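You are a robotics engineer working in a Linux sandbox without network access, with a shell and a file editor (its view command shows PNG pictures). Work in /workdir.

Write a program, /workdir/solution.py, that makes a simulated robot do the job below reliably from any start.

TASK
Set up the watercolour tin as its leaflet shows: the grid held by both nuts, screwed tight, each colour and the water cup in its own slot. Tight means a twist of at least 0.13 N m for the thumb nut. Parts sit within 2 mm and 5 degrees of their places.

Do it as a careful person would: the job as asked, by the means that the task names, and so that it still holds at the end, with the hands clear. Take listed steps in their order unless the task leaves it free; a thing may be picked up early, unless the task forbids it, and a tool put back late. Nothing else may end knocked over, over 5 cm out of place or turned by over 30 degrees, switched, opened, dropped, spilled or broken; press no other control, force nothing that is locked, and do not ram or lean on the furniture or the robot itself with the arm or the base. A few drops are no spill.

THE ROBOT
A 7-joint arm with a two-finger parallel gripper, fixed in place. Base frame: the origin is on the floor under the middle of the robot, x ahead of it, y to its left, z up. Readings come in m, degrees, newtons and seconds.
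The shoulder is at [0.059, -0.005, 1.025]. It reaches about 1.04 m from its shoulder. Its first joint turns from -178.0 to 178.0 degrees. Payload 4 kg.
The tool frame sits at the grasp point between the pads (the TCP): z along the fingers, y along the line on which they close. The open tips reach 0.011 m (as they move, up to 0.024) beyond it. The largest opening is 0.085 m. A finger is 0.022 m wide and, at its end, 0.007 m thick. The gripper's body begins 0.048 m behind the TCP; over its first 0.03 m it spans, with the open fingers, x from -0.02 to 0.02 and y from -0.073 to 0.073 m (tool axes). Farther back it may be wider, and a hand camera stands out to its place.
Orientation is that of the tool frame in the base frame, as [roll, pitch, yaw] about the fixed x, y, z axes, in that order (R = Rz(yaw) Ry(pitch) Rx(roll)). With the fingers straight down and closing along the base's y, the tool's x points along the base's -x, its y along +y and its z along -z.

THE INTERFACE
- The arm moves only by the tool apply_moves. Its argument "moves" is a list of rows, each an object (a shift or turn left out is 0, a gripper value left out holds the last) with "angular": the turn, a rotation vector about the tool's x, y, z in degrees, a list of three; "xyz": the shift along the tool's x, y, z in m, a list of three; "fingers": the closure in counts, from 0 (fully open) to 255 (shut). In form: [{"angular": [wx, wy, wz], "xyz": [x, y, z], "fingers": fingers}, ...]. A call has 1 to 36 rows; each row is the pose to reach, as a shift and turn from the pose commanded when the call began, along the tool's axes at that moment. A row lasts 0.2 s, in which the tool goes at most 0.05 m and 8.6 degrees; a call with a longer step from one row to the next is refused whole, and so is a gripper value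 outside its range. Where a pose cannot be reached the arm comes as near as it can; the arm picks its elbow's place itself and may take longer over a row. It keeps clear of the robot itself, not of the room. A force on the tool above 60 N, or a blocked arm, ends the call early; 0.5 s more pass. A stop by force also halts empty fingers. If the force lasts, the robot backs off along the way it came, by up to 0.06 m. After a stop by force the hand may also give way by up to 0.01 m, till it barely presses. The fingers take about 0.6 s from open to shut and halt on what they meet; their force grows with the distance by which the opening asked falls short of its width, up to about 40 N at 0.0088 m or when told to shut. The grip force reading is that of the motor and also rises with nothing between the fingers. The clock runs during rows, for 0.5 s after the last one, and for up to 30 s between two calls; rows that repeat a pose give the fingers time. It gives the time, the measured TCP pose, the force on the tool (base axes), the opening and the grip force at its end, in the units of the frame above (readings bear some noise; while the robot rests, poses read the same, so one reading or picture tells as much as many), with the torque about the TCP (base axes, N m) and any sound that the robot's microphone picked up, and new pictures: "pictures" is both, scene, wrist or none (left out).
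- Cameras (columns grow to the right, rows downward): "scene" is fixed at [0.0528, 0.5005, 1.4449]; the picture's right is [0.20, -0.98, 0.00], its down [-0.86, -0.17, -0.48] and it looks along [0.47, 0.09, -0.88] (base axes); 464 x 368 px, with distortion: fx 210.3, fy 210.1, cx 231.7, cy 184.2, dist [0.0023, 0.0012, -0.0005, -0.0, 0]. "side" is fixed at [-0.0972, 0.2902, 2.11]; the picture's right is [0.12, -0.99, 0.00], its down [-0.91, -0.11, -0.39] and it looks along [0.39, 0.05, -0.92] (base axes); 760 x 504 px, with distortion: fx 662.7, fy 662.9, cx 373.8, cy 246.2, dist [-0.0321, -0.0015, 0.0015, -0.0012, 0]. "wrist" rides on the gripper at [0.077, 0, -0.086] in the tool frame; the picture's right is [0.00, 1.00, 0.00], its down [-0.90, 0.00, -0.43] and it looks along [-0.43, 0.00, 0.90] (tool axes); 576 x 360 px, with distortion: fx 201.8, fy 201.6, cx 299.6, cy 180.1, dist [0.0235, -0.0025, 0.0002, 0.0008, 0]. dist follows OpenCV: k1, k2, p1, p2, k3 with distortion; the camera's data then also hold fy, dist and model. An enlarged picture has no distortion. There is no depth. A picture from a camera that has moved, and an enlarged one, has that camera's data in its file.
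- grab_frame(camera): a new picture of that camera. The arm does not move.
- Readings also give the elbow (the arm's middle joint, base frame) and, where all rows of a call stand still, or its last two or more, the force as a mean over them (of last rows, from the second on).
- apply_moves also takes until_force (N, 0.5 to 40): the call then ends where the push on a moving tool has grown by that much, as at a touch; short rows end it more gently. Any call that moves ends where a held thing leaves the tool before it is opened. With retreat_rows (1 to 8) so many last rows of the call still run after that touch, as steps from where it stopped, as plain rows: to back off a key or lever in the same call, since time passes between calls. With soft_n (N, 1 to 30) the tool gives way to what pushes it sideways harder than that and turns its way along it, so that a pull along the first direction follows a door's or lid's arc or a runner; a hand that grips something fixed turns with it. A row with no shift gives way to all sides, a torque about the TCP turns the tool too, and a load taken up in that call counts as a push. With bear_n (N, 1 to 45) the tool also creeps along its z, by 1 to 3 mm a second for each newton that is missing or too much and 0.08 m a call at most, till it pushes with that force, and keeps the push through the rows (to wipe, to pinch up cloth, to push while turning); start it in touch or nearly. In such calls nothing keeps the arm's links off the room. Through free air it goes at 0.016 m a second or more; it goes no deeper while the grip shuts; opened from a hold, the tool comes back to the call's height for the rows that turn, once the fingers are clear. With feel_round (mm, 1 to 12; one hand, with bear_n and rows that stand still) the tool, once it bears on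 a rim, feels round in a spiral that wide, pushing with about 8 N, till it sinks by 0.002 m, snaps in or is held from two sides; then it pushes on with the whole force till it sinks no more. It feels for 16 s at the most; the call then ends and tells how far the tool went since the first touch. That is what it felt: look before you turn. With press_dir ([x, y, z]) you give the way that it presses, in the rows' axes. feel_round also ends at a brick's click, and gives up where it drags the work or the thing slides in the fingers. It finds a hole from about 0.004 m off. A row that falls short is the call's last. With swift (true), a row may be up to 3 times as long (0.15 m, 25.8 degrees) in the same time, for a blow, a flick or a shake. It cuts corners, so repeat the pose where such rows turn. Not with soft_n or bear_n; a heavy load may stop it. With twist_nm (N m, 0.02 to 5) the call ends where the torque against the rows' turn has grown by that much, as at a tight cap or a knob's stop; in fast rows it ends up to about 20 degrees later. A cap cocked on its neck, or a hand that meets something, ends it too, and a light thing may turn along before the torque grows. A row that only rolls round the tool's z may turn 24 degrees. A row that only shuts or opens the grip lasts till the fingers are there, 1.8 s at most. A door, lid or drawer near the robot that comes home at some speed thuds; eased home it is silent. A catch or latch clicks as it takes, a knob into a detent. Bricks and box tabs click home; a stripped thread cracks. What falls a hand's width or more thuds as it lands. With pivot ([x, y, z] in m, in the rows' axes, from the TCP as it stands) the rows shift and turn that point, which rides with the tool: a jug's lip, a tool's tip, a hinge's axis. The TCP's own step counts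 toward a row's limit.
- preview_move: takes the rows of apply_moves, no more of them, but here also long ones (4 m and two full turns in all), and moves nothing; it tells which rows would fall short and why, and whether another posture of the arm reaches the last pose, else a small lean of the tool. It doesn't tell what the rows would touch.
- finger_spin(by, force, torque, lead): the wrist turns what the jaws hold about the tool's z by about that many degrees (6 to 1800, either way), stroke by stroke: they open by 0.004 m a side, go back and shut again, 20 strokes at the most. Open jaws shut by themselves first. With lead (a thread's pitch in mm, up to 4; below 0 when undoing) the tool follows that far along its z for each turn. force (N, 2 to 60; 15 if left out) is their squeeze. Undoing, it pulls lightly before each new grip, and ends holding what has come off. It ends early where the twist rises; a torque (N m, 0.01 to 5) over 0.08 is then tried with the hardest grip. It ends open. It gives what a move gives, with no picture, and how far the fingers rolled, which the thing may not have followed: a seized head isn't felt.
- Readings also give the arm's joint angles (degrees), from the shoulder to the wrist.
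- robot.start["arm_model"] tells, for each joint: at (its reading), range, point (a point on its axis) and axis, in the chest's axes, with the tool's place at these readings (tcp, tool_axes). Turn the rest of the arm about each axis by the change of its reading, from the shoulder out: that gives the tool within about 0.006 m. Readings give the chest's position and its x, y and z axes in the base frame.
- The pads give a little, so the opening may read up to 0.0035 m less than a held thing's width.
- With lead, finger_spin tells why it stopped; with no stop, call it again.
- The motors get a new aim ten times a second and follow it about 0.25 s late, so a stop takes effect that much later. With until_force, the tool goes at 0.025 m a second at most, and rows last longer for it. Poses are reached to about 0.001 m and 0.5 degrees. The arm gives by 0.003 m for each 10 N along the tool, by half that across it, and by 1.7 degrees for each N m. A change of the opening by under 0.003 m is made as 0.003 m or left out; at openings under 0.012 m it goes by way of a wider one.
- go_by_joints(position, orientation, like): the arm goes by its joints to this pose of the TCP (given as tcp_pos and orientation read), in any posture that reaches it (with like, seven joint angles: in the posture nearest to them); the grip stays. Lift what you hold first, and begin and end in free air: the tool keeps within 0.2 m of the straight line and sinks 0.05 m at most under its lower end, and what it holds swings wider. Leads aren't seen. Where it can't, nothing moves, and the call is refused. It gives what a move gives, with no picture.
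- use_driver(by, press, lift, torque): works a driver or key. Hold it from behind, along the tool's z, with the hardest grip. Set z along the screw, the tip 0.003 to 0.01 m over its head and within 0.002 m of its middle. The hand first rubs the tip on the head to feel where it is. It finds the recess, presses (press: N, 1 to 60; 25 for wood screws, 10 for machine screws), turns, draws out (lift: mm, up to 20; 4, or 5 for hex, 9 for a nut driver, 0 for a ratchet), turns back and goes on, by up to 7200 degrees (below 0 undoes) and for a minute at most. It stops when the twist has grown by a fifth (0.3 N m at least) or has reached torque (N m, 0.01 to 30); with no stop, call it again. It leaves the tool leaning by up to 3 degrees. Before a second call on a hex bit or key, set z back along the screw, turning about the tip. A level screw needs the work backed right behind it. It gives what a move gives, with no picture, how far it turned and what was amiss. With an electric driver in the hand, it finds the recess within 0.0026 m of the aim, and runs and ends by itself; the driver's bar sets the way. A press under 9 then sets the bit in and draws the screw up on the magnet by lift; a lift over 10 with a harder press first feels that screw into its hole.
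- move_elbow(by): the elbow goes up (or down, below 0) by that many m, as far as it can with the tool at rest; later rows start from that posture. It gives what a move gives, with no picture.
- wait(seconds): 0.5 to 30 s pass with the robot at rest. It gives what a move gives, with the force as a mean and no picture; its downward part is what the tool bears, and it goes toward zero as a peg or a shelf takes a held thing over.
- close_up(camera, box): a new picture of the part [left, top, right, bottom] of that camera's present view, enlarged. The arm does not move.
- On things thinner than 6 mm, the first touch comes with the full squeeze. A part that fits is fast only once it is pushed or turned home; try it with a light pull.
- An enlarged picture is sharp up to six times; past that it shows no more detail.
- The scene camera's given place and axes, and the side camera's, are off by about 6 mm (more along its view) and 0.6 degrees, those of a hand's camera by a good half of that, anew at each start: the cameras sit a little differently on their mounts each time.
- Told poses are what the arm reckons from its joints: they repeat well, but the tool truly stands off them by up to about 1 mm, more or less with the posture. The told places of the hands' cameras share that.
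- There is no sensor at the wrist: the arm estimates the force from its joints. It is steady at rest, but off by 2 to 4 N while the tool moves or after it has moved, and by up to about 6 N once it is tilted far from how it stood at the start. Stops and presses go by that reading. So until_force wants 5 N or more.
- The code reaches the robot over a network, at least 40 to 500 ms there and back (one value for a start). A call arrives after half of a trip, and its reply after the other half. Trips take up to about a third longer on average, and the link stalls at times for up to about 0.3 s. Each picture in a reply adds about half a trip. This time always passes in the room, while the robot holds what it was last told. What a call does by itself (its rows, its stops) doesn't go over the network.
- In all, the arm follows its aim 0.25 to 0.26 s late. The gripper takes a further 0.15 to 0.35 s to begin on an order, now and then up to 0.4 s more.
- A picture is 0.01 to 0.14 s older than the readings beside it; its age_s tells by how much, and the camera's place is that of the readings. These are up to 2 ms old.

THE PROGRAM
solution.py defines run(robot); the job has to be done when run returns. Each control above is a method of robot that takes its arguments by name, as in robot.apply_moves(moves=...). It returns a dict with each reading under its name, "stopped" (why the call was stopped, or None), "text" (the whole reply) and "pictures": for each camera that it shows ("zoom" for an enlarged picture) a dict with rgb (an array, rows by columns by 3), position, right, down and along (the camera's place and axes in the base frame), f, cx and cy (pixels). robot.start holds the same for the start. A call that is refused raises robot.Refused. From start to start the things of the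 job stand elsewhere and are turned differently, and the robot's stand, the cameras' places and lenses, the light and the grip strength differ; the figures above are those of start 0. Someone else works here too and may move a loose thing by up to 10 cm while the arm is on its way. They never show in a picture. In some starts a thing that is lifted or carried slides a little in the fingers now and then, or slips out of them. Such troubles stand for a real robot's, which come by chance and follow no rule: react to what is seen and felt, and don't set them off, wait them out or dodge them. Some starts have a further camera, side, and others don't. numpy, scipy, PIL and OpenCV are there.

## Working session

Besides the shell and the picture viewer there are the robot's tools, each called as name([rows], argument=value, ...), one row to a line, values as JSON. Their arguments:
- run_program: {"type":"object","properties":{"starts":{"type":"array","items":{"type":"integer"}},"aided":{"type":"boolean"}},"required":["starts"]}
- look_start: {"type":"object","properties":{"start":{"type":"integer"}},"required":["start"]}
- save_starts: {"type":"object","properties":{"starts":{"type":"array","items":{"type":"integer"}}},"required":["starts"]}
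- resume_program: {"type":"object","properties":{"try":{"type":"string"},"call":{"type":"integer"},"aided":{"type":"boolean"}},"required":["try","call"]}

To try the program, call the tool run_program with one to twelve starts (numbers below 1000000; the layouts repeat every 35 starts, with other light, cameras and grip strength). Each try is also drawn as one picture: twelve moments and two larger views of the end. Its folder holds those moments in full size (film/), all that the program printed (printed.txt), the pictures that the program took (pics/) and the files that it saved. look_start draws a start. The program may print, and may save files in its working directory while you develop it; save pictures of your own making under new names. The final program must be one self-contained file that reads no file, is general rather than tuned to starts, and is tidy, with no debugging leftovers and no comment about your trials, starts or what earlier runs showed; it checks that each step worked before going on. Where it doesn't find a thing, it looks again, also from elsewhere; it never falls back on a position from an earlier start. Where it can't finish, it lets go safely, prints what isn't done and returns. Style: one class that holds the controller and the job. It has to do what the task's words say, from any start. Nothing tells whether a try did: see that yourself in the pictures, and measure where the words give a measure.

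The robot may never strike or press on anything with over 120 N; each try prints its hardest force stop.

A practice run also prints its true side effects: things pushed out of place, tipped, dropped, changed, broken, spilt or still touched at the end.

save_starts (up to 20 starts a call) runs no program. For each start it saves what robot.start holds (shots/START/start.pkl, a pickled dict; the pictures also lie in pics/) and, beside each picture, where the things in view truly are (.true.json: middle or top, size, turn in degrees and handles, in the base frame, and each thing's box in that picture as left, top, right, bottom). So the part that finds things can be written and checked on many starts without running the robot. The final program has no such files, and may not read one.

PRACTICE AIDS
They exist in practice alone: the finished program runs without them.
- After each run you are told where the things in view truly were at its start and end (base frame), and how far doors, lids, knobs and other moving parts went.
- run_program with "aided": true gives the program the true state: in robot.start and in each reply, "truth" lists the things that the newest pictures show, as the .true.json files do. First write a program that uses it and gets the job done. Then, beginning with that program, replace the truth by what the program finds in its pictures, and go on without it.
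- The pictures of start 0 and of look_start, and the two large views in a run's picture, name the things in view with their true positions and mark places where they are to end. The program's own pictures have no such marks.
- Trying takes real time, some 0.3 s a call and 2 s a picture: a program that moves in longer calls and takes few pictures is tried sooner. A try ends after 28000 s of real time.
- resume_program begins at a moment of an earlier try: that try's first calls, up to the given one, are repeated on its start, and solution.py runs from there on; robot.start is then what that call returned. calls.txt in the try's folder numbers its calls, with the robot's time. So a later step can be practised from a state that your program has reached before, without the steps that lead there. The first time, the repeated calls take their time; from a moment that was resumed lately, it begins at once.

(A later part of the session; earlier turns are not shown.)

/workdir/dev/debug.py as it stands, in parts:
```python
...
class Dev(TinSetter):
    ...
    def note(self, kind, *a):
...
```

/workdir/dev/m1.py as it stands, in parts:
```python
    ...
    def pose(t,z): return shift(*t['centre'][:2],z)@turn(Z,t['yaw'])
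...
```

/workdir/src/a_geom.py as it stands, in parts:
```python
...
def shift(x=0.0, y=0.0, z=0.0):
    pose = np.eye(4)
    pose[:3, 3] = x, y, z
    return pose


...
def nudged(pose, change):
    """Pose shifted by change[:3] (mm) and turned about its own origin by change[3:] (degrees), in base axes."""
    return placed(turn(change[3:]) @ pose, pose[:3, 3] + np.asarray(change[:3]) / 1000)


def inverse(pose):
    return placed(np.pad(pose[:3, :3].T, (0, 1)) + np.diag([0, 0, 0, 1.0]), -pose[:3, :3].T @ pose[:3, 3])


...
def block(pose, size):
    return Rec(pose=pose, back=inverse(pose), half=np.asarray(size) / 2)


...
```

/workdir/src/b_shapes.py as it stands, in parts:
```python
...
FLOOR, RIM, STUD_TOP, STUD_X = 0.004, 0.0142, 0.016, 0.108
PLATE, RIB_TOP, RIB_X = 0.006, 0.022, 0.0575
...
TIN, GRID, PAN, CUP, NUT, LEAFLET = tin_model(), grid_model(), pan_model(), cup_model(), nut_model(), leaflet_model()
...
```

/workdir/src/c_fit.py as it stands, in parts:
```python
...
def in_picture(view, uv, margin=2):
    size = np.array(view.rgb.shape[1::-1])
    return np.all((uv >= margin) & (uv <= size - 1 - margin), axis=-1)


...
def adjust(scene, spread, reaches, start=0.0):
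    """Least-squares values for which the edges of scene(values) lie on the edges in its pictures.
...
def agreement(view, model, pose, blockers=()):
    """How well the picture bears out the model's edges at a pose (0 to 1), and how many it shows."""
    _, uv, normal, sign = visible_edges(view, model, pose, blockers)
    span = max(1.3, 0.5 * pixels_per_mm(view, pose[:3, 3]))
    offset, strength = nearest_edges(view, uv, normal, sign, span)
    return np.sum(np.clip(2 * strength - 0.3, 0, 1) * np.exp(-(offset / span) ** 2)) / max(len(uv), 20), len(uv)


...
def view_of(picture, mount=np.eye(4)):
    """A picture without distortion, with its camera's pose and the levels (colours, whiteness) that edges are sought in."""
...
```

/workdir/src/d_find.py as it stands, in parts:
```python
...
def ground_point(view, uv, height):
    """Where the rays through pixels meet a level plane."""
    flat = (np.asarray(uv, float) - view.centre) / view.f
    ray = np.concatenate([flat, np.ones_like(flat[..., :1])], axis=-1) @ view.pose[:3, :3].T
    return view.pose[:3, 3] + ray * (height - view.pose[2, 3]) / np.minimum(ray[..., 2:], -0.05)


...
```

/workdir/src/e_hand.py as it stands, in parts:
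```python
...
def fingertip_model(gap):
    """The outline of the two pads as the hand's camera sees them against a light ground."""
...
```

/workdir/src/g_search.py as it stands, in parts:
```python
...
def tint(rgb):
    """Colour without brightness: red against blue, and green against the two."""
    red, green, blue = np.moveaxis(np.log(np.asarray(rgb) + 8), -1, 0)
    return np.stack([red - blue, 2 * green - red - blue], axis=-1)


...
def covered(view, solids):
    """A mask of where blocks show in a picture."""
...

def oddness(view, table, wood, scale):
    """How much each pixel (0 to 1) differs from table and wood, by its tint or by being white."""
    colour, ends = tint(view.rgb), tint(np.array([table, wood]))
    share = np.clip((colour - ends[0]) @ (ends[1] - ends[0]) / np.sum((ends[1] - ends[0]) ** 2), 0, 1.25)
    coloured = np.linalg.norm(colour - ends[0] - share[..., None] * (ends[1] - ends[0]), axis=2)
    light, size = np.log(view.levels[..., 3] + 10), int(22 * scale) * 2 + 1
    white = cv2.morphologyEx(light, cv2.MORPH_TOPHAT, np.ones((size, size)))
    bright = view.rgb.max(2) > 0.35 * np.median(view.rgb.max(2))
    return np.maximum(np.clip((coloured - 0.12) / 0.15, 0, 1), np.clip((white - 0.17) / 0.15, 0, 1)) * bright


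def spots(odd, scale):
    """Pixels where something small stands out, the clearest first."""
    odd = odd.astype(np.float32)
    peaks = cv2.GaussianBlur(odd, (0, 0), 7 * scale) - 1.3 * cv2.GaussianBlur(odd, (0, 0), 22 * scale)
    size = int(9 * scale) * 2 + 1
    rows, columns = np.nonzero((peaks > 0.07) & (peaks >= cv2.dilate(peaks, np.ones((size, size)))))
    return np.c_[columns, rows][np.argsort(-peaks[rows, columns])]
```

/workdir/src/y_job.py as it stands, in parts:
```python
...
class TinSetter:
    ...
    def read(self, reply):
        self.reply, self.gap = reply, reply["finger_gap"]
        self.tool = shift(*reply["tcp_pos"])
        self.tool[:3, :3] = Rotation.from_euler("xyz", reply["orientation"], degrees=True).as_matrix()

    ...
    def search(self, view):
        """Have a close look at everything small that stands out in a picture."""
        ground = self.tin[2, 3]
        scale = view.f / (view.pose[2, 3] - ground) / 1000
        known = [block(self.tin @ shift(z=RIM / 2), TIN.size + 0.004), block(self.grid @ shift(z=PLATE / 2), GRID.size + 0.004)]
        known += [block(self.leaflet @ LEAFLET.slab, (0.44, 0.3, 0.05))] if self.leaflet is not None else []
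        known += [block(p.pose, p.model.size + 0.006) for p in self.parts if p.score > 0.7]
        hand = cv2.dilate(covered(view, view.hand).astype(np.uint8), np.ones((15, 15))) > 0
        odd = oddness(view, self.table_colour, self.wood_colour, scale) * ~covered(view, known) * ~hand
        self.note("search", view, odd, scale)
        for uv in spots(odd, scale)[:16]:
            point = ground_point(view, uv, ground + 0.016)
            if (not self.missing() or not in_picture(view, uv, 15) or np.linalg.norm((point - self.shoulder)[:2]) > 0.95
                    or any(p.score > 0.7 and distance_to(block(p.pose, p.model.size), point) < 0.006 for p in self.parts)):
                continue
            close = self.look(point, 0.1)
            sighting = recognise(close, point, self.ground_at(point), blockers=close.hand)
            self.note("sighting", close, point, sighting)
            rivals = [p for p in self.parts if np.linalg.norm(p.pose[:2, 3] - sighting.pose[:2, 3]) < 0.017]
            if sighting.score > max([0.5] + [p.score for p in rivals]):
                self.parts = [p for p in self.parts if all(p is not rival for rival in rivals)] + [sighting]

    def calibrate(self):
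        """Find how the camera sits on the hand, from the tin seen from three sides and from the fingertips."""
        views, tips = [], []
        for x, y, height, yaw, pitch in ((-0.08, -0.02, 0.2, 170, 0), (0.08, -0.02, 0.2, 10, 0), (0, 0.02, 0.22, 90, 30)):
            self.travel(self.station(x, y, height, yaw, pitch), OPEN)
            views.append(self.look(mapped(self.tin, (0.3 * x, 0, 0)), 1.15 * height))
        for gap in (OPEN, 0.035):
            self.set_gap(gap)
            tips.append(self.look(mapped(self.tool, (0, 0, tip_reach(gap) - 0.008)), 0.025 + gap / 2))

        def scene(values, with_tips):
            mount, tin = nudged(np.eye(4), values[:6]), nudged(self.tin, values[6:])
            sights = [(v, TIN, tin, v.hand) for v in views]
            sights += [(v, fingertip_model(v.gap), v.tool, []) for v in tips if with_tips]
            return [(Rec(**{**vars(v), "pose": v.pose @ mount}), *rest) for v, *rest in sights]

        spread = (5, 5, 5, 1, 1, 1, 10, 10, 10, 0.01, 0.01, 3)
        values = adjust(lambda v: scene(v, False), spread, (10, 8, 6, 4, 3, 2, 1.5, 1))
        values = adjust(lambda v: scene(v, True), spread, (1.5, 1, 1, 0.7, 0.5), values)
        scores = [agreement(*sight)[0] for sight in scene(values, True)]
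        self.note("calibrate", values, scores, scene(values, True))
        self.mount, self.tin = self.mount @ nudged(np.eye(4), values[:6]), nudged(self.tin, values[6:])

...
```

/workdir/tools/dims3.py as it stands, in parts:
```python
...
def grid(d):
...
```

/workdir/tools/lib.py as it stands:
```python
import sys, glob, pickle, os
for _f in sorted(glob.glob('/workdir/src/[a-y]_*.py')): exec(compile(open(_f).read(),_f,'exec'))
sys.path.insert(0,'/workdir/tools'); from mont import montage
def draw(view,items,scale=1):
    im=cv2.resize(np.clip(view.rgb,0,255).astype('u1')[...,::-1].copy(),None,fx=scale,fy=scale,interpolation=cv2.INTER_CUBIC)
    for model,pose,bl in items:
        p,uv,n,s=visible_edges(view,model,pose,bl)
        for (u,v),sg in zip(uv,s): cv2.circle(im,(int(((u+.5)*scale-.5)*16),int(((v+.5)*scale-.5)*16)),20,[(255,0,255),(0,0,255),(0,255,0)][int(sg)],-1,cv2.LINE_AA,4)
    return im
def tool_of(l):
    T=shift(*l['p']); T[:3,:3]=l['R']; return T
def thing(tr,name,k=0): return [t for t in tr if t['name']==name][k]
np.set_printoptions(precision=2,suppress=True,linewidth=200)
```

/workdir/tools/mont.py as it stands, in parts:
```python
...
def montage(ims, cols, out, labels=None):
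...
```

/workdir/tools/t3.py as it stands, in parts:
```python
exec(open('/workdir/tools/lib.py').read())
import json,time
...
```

View /workdir/view/m1.png

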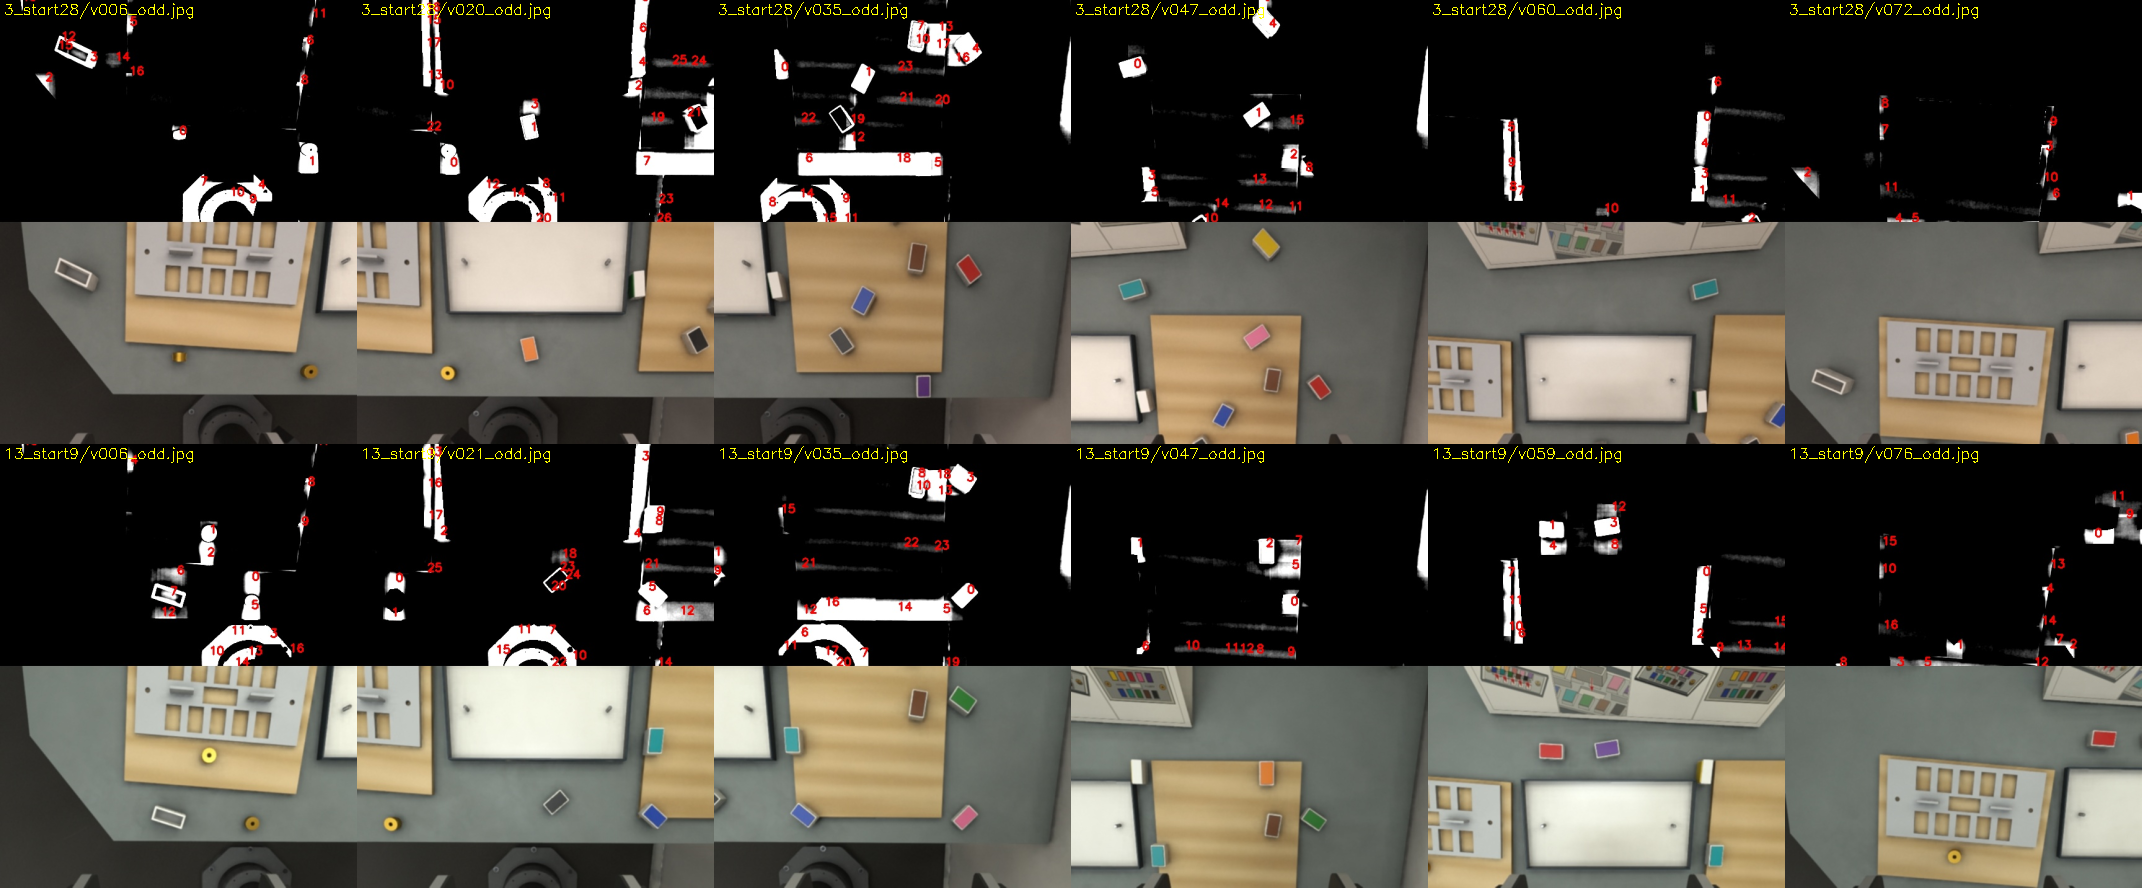

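```bash
cd /workdir; python3 - <<'EOF'
s=open('src/g_search.py').read()
a=s.index("def oddness("); b=s.index("def spots(")
s=s[:a]+'''def oddness(view, table, wood, scale, known):
    """How much each pixel (0 to 1) outside the known mask differs from table and wood, by its tint or by being white."""
    colour, ends = tint(view.rgb), tint(np.array([table, wood]))
    share = np.clip((colour - ends[0]) @ (ends[1] - ends[0]) / np.sum((ends[1] - ends[0]) ** 2), 0, 1.25)
    coloured = np.linalg.norm(colour - ends[0] - share[..., None] * (ends[1] - ends[0]), axis=2)
    light = view.levels[..., 3]
    usual = np.percentile(light[~known], 70)
    around = cv2.medianBlur(np.where(known, usual, light).astype(np.uint8), int(30 * scale) * 2 + 1) + 1.0
    odd = np.maximum(np.clip((coloured - 0.15) / 0.15, 0, 1), np.clip((light / around - 1.22) / 0.15, 0, 1))
    return cv2.dilate(odd * ~known, np.ones((int(5 * scale),) * 2)) * (around > 0.5 * usual)


'''+s[b:]
s=s.replace("peaks = cv2.GaussianBlur(odd, (0, 0), 7 * scale) - 1.3 * cv2.GaussianBlur(odd, (0, 0), 22 * scale)","peaks = cv2.GaussianBlur(odd, (0, 0), 10 * scale) - 1.1 * cv2.GaussianBlur(odd, (0, 0), 28 * scale)").replace("(peaks > 0.07)","(peaks > 0.1)")
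s+='''

# ---------------------------------------------------------------- the camera's seat on the hand

def calibration_scene(views, tips, tin, values):
    mount, tin = nudged(np.eye(4), values[:6]), nudged(tin, values[6:])
    sights = [(v, TIN, tin, v.hand) for v in views] + [(v, fingertip_model(v.gap), v.tool, []) for v in tips]
    return [(Rec(**{**vars(v), "pose": v.pose @ mount}), *rest) for v, *rest in sights]


def calibration(views, tips, tin):
    """Corrections to the camera's and the tin's pose, from views of the tin and of the fingertips, and their worst score."""
    spread = (5, 5, 4, 1, 1, 1, 10, 10, 10, 0.01, 0.01, 3)
    values = adjust(lambda v: calibration_scene(views, [], tin, v), spread, (10, 8, 6, 4, 3, 2, 1.5, 1))
    values = adjust(lambda v: calibration_scene(views, tips, tin, v), spread, (4, 3, 3, 2, 1.5, 1, 0.7, 0.5), values)
    return values, min(agreement(*sight)[0] for sight in calibration_scene(views, tips, tin, values))
'''
open('src/g_search.py','w').write(s)
s=open('src/y_job.py').read()
a=s.index("\n        def scene(values, with_tips):"); b=s.index("        self.mount, self.tin = self.mount")
s=s[:a]+'''        values, score = calibration(views, tips, self.tin)
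        self.note("calibrate", values, score, calibration_scene(views, tips, self.tin, values))
'''+s[b:]
s=s.replace("odd = oddness(view, self.table_colour, self.wood_colour, scale) * ~covered(view, known) * ~hand","odd = oddness(view, self.table_colour, self.wood_colour, scale, covered(view, known) | hand)")
open('src/y_job.py','w').write(s)
EOF
cat >> tools/lib.py <<'EOF'
TRUTH=pickle.load(open('/workdir/view/truth.pkl','rb'))
def load(f):
    D=pickle.load(open(f,'rb')); v=view_of(D['pic']); vars(v).update(D['view']); v.items=D['items']; v.name=D['name']; v.f_=f; return v
def views(d,name): return [load(f[:f.rindex('/')+5]+'.pkl') for f in sorted(glob.glob(f'{d}/v???_{name}.jpg'))]
def layout(d): return int(d.split('start')[1].split('/')[0])%35
EOF
cat > tools/t4.py <<'EOF'
exec(open('/workdir/tools/lib.py').read())
ims=[]
for d in sorted(glob.glob(sys.argv[1])):
    C=views(d,'cal')[:5]; r0=C[0].pose.copy()
    for v in C: v.pose=view_of(pickle.load(open(v.f_,'rb'))['pic']).pose
    val,sc=calibration(C[:3],C[3:],C[0].items[0][1]); print(d,val[:6],'tin z %.1f'%(C[0].items[0][1][2,3]*1000+val[8]),[round(float(agreement(*s)[0]),2) for s in calibration_scene(C[:3],C[3:],C[0].items[0][1],val)])
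    tr=[t for t in TRUTH[layout(d)] if max(t['size'])<.06]; seen={}; false=0
    for view in views(d,'search'):
        s=Rec(**view.state); ground=s.tin[2,3]; scale=view.f/(view.pose[2,3]-ground)/1000
        known=[block(s.tin@shift(z=RIM/2),TIN.size+.004),block(s.grid@shift(z=PLATE/2),GRID.size+.004),block(s.leaflet@LEAFLET.slab,(0.44,0.3,0.05))]
        hand=cv2.dilate(covered(view,view.hand).astype('u1'),np.ones((15,15)))>0
        odd=oddness(view,s.table,s.wood,scale,covered(view,known)|hand)
        im=np.clip(view.rgb,0,255).astype('u1')[...,::-1].copy(); im[...,2]=np.maximum(im[...,2]*.7,odd*255)
        for k,uv in enumerate(spots(odd,scale)):
            if not in_picture(view,uv,15): continue
            p=ground_point(view,uv,ground+.016); dd=[np.linalg.norm(p[:2]-t['centre'][:2]) for t in tr]; i=np.argmin(dd)
            if dd[i]<.02: seen[i]=min(seen.get(i,1),dd[i])
            else: false+=1
            cv2.putText(im,str(k),tuple(map(int,uv)),0,.7,(0,255,0) if dd[i]<.02 else (255,255,0),2)
        ims.append(cv2.resize(im,None,fx=.6,fy=.6))
    print('   seen',len(seen),'false',false,'worst %.0f'%(max(seen.values())*1000),[t['name'] for i,t in enumerate(tr) if i not in seen])
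montage(ims[:30],6,'view/m1.png')
EOF
python3 tools/t4.py 'runs/013*'
```

```text
runs/013_start13 [-3.72 -0.93 -3.66 -0.48 -0.02 -0.14] tin z 739.2 [0.92, 0.92, 0.89, 0.97, 0.93]
   seen 13 false 1 worst 9 []
runs/013_start17 [-0.19 -1.65  0.09 -0.15  0.29  0.49] tin z 740.5 [0.83, 0.88, 0.91, 0.58, 0.69]
   seen 13 false 7 worst 18 []
runs/013_start2 [ 3.   -1.65 -0.28  0.35 -0.1  -0.29] tin z 739.2 [0.91, 0.87, 0.93, 0.88, 0.91]
   seen 13 false 3 worst 15 []
runs/013_start21 [2.06 4.49 1.29 0.28 0.1  0.3 ] tin z 739.5 [0.92, 0.87, 0.94, 0.84, 0.87]
   seen 13 false 6 worst 9 []
runs/013_start28 [ 1.96 -2.09  3.71  0.11  0.02 -0.23] tin z 740.4 [0.94, 0.9, 0.93, 0.41, 0.39]
   seen 13 false 4 worst 13 []
runs/013_start9 [ 0.59  0.54  0.24  0.16  0.03 -0.37] tin z 739.7 [0.96, 0.85, 0.95, 0.8, 0.85]
   seen 13 false 2 worst 17 []
```

View /workdir/view/m1.png

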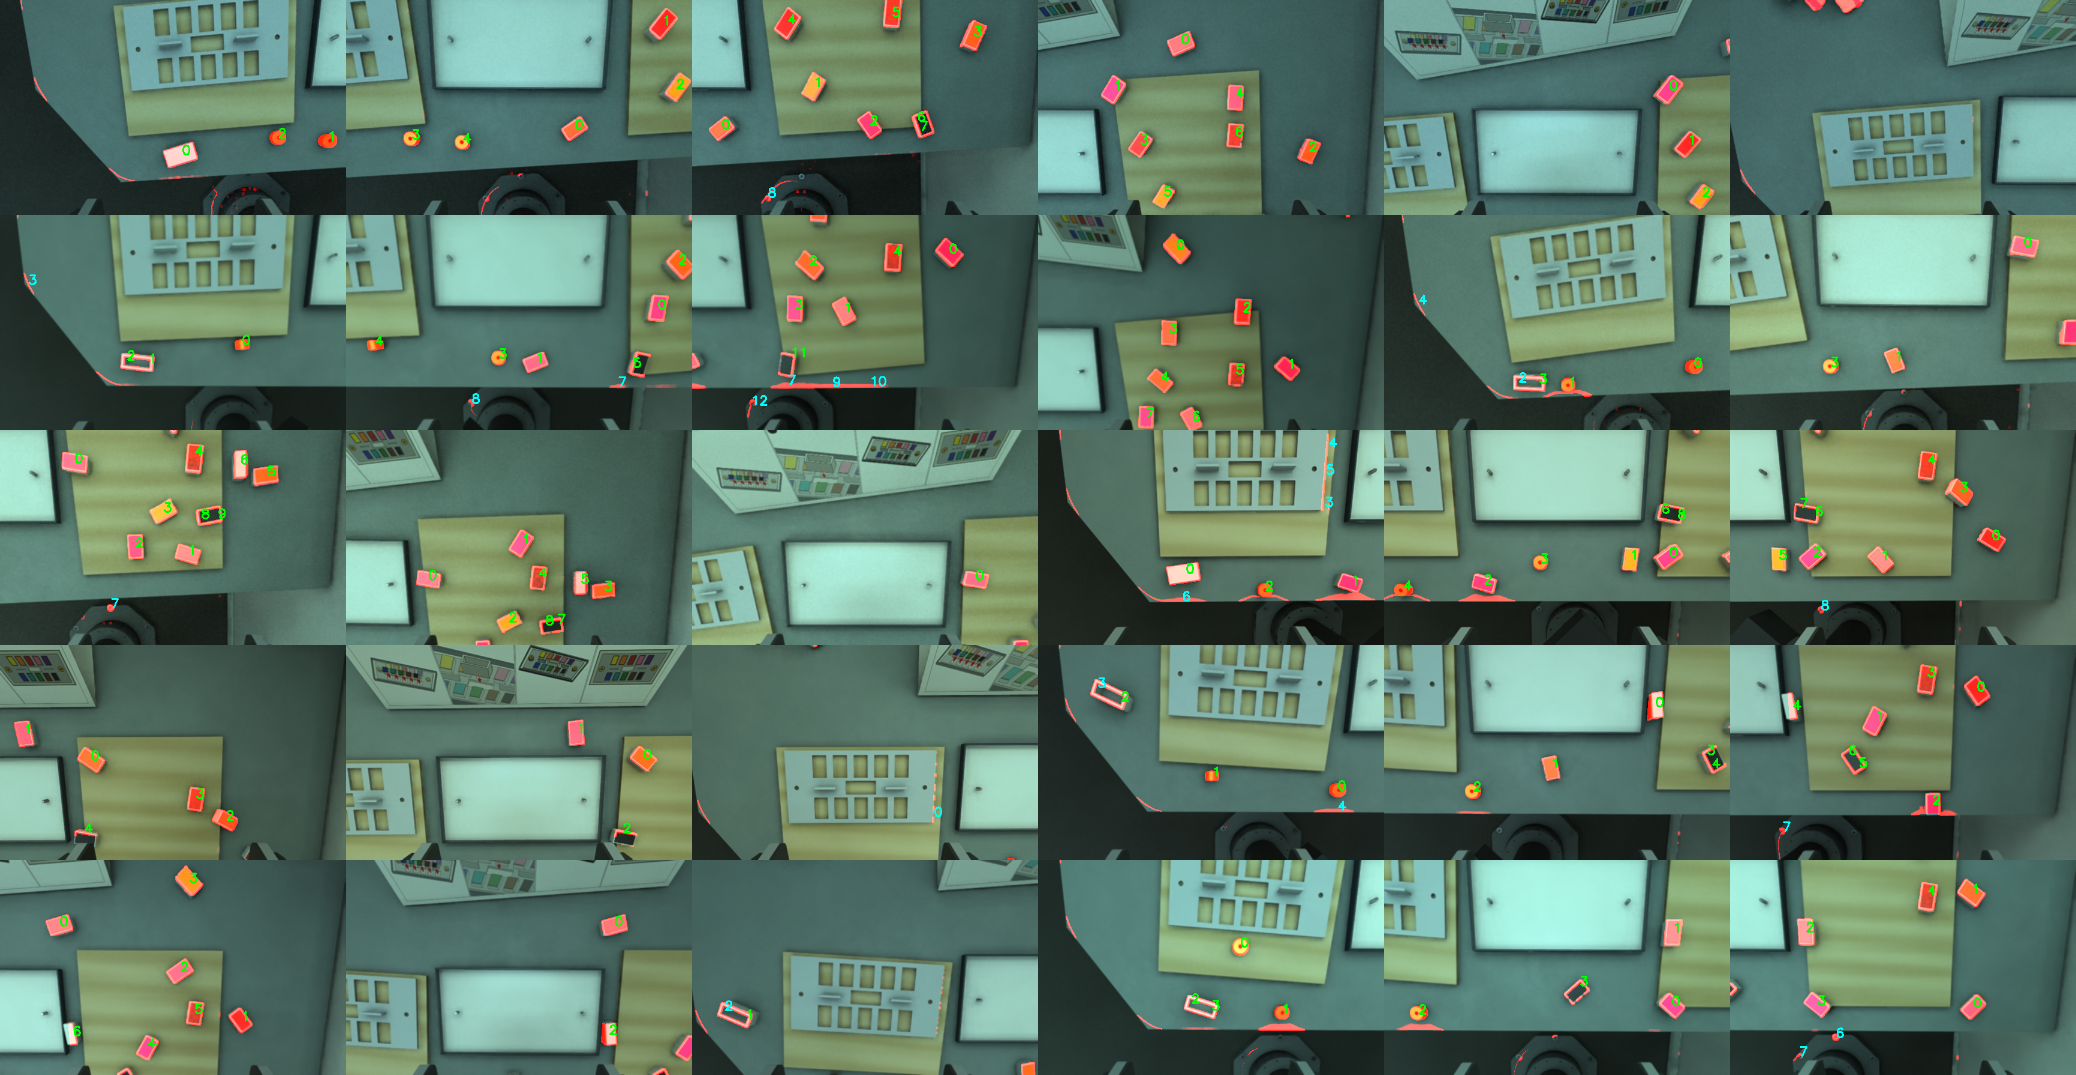

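```bash
cd /workdir; python3 - <<'EOF'
s=open('src/g_search.py').read()
s=s.replace("np.clip((light / around - 1.22) / 0.15, 0, 1))","np.clip((light / np.maximum(around, 0.85 * usual) - 1.22) / 0.15, 0, 1))")
s=s.replace("    return cv2.dilate(odd * ~known, np.ones((int(5 * scale),) * 2)) * (around > 0.5 * usual)","    filled = cv2.morphologyEx(cv2.dilate(odd * ~known, np.ones((3, 3))), cv2.MORPH_CLOSE, np.ones((int(9 * scale) * 2 + 1,) * 2))\n    return (filled + odd * ~known) / 2 * (around > 0.5 * usual)")
open('src/g_search.py','w').write(s)
EOF
cat > tools/t5.py <<'EOF'
exec(open('/workdir/tools/lib.py').read())
ims=[]
for d in ('runs/013_start17','runs/013_start28','runs/013_start9'):
    C=views(d,'cal')[:5]
    for v in C: v.pose=view_of(pickle.load(open(v.f_,'rb'))['pic']).pose; print(d,v.gap,(inverse(v.tool)@v.pose)[:3,3]*1000, v.f)
    T=C[0].items[0][1]
    spread = (5, 5, 4, 1, 1, 1, 10, 10, 10, 0.01, 0.01, 3)
    val = adjust(lambda v: calibration_scene(C[:3], [], T, v), spread, (10, 8, 6, 4, 3, 2, 1.5, 1)); print(val)
    val,sc=calibration(C[:3],C[3:],T); print(val)
    ims+=[draw(v,[(m,p,b)],1.2) for v,m,p,b in calibration_scene(C[:3],C[3:],T,val)[2:]]
montage(ims,3,'view/m1.png')
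EOF
python3 tools/t5.py
```

```text
runs/013_start17 0.0851 [ 75.93   0.5  -86.24] 320.0
runs/013_start17 0.0851 [ 77.8   -0.7  -86.23] 321.3
runs/013_start17 0.0851 [ 77.38   0.71 -85.63] 313.0
runs/013_start17 0.0851 [ 77.38   0.71 -85.63] 608.4
runs/013_start17 0.0346 [ 77.38   0.71 -85.63] 1058.5
[ 0.79 -1.99 -1.03 -0.2   0.12 -0.16 -0.01  0.   -0.1   0.   -0.    0.03]
[-0.19 -1.65  0.09 -0.15  0.29  0.49 -0.48  0.37 -1.16  0.   -0.   -0.51]
runs/013_start28 0.0851 [ 77.47  -0.73 -86.1 ] 318.6
runs/013_start28 0.0851 [ 76.18   0.51 -86.33] 321.3
runs/013_start28 0.0851 [ 76.43  -0.72 -86.7 ] 311.6
runs/013_start28 0.0851 [ 76.37  -0.79 -86.73] 611.4
runs/013_start28 0.0352 [ 76.37  -0.79 -86.73] 1066.5
[ 1.6  -2.01  3.87  0.13  0.06  0.1  -0.24  0.2  -0.15 -0.    0.   -0.27]
[ 1.96 -2.09  3.71  0.11  0.02 -0.23  0.02 -0.02  0.01  0.    0.    0.02]
runs/013_start9 0.0852 [ 77.92   0.21 -86.1 ] 320.0
runs/013_start9 0.0852 [ 75.84  -0.54 -86.2 ] 321.3
runs/013_start9 0.0852 [ 77.1   -0.7  -85.83] 313.0
runs/013_start9 0.0852 [ 77.22  -0.83 -85.88] 611.3
runs/013_start9 0.0351 [ 77.53  -0.79 -86.06] 1065.2
[ 0.09  0.11 -0.14  0.08  0.1   0.11 -0.35  0.33  0.36  0.    0.   -0.44]
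[ 0.59  0.54  0.24  0.16  0.03 -0.37  0.   -0.    0.    0.    0.    0.  ]
```

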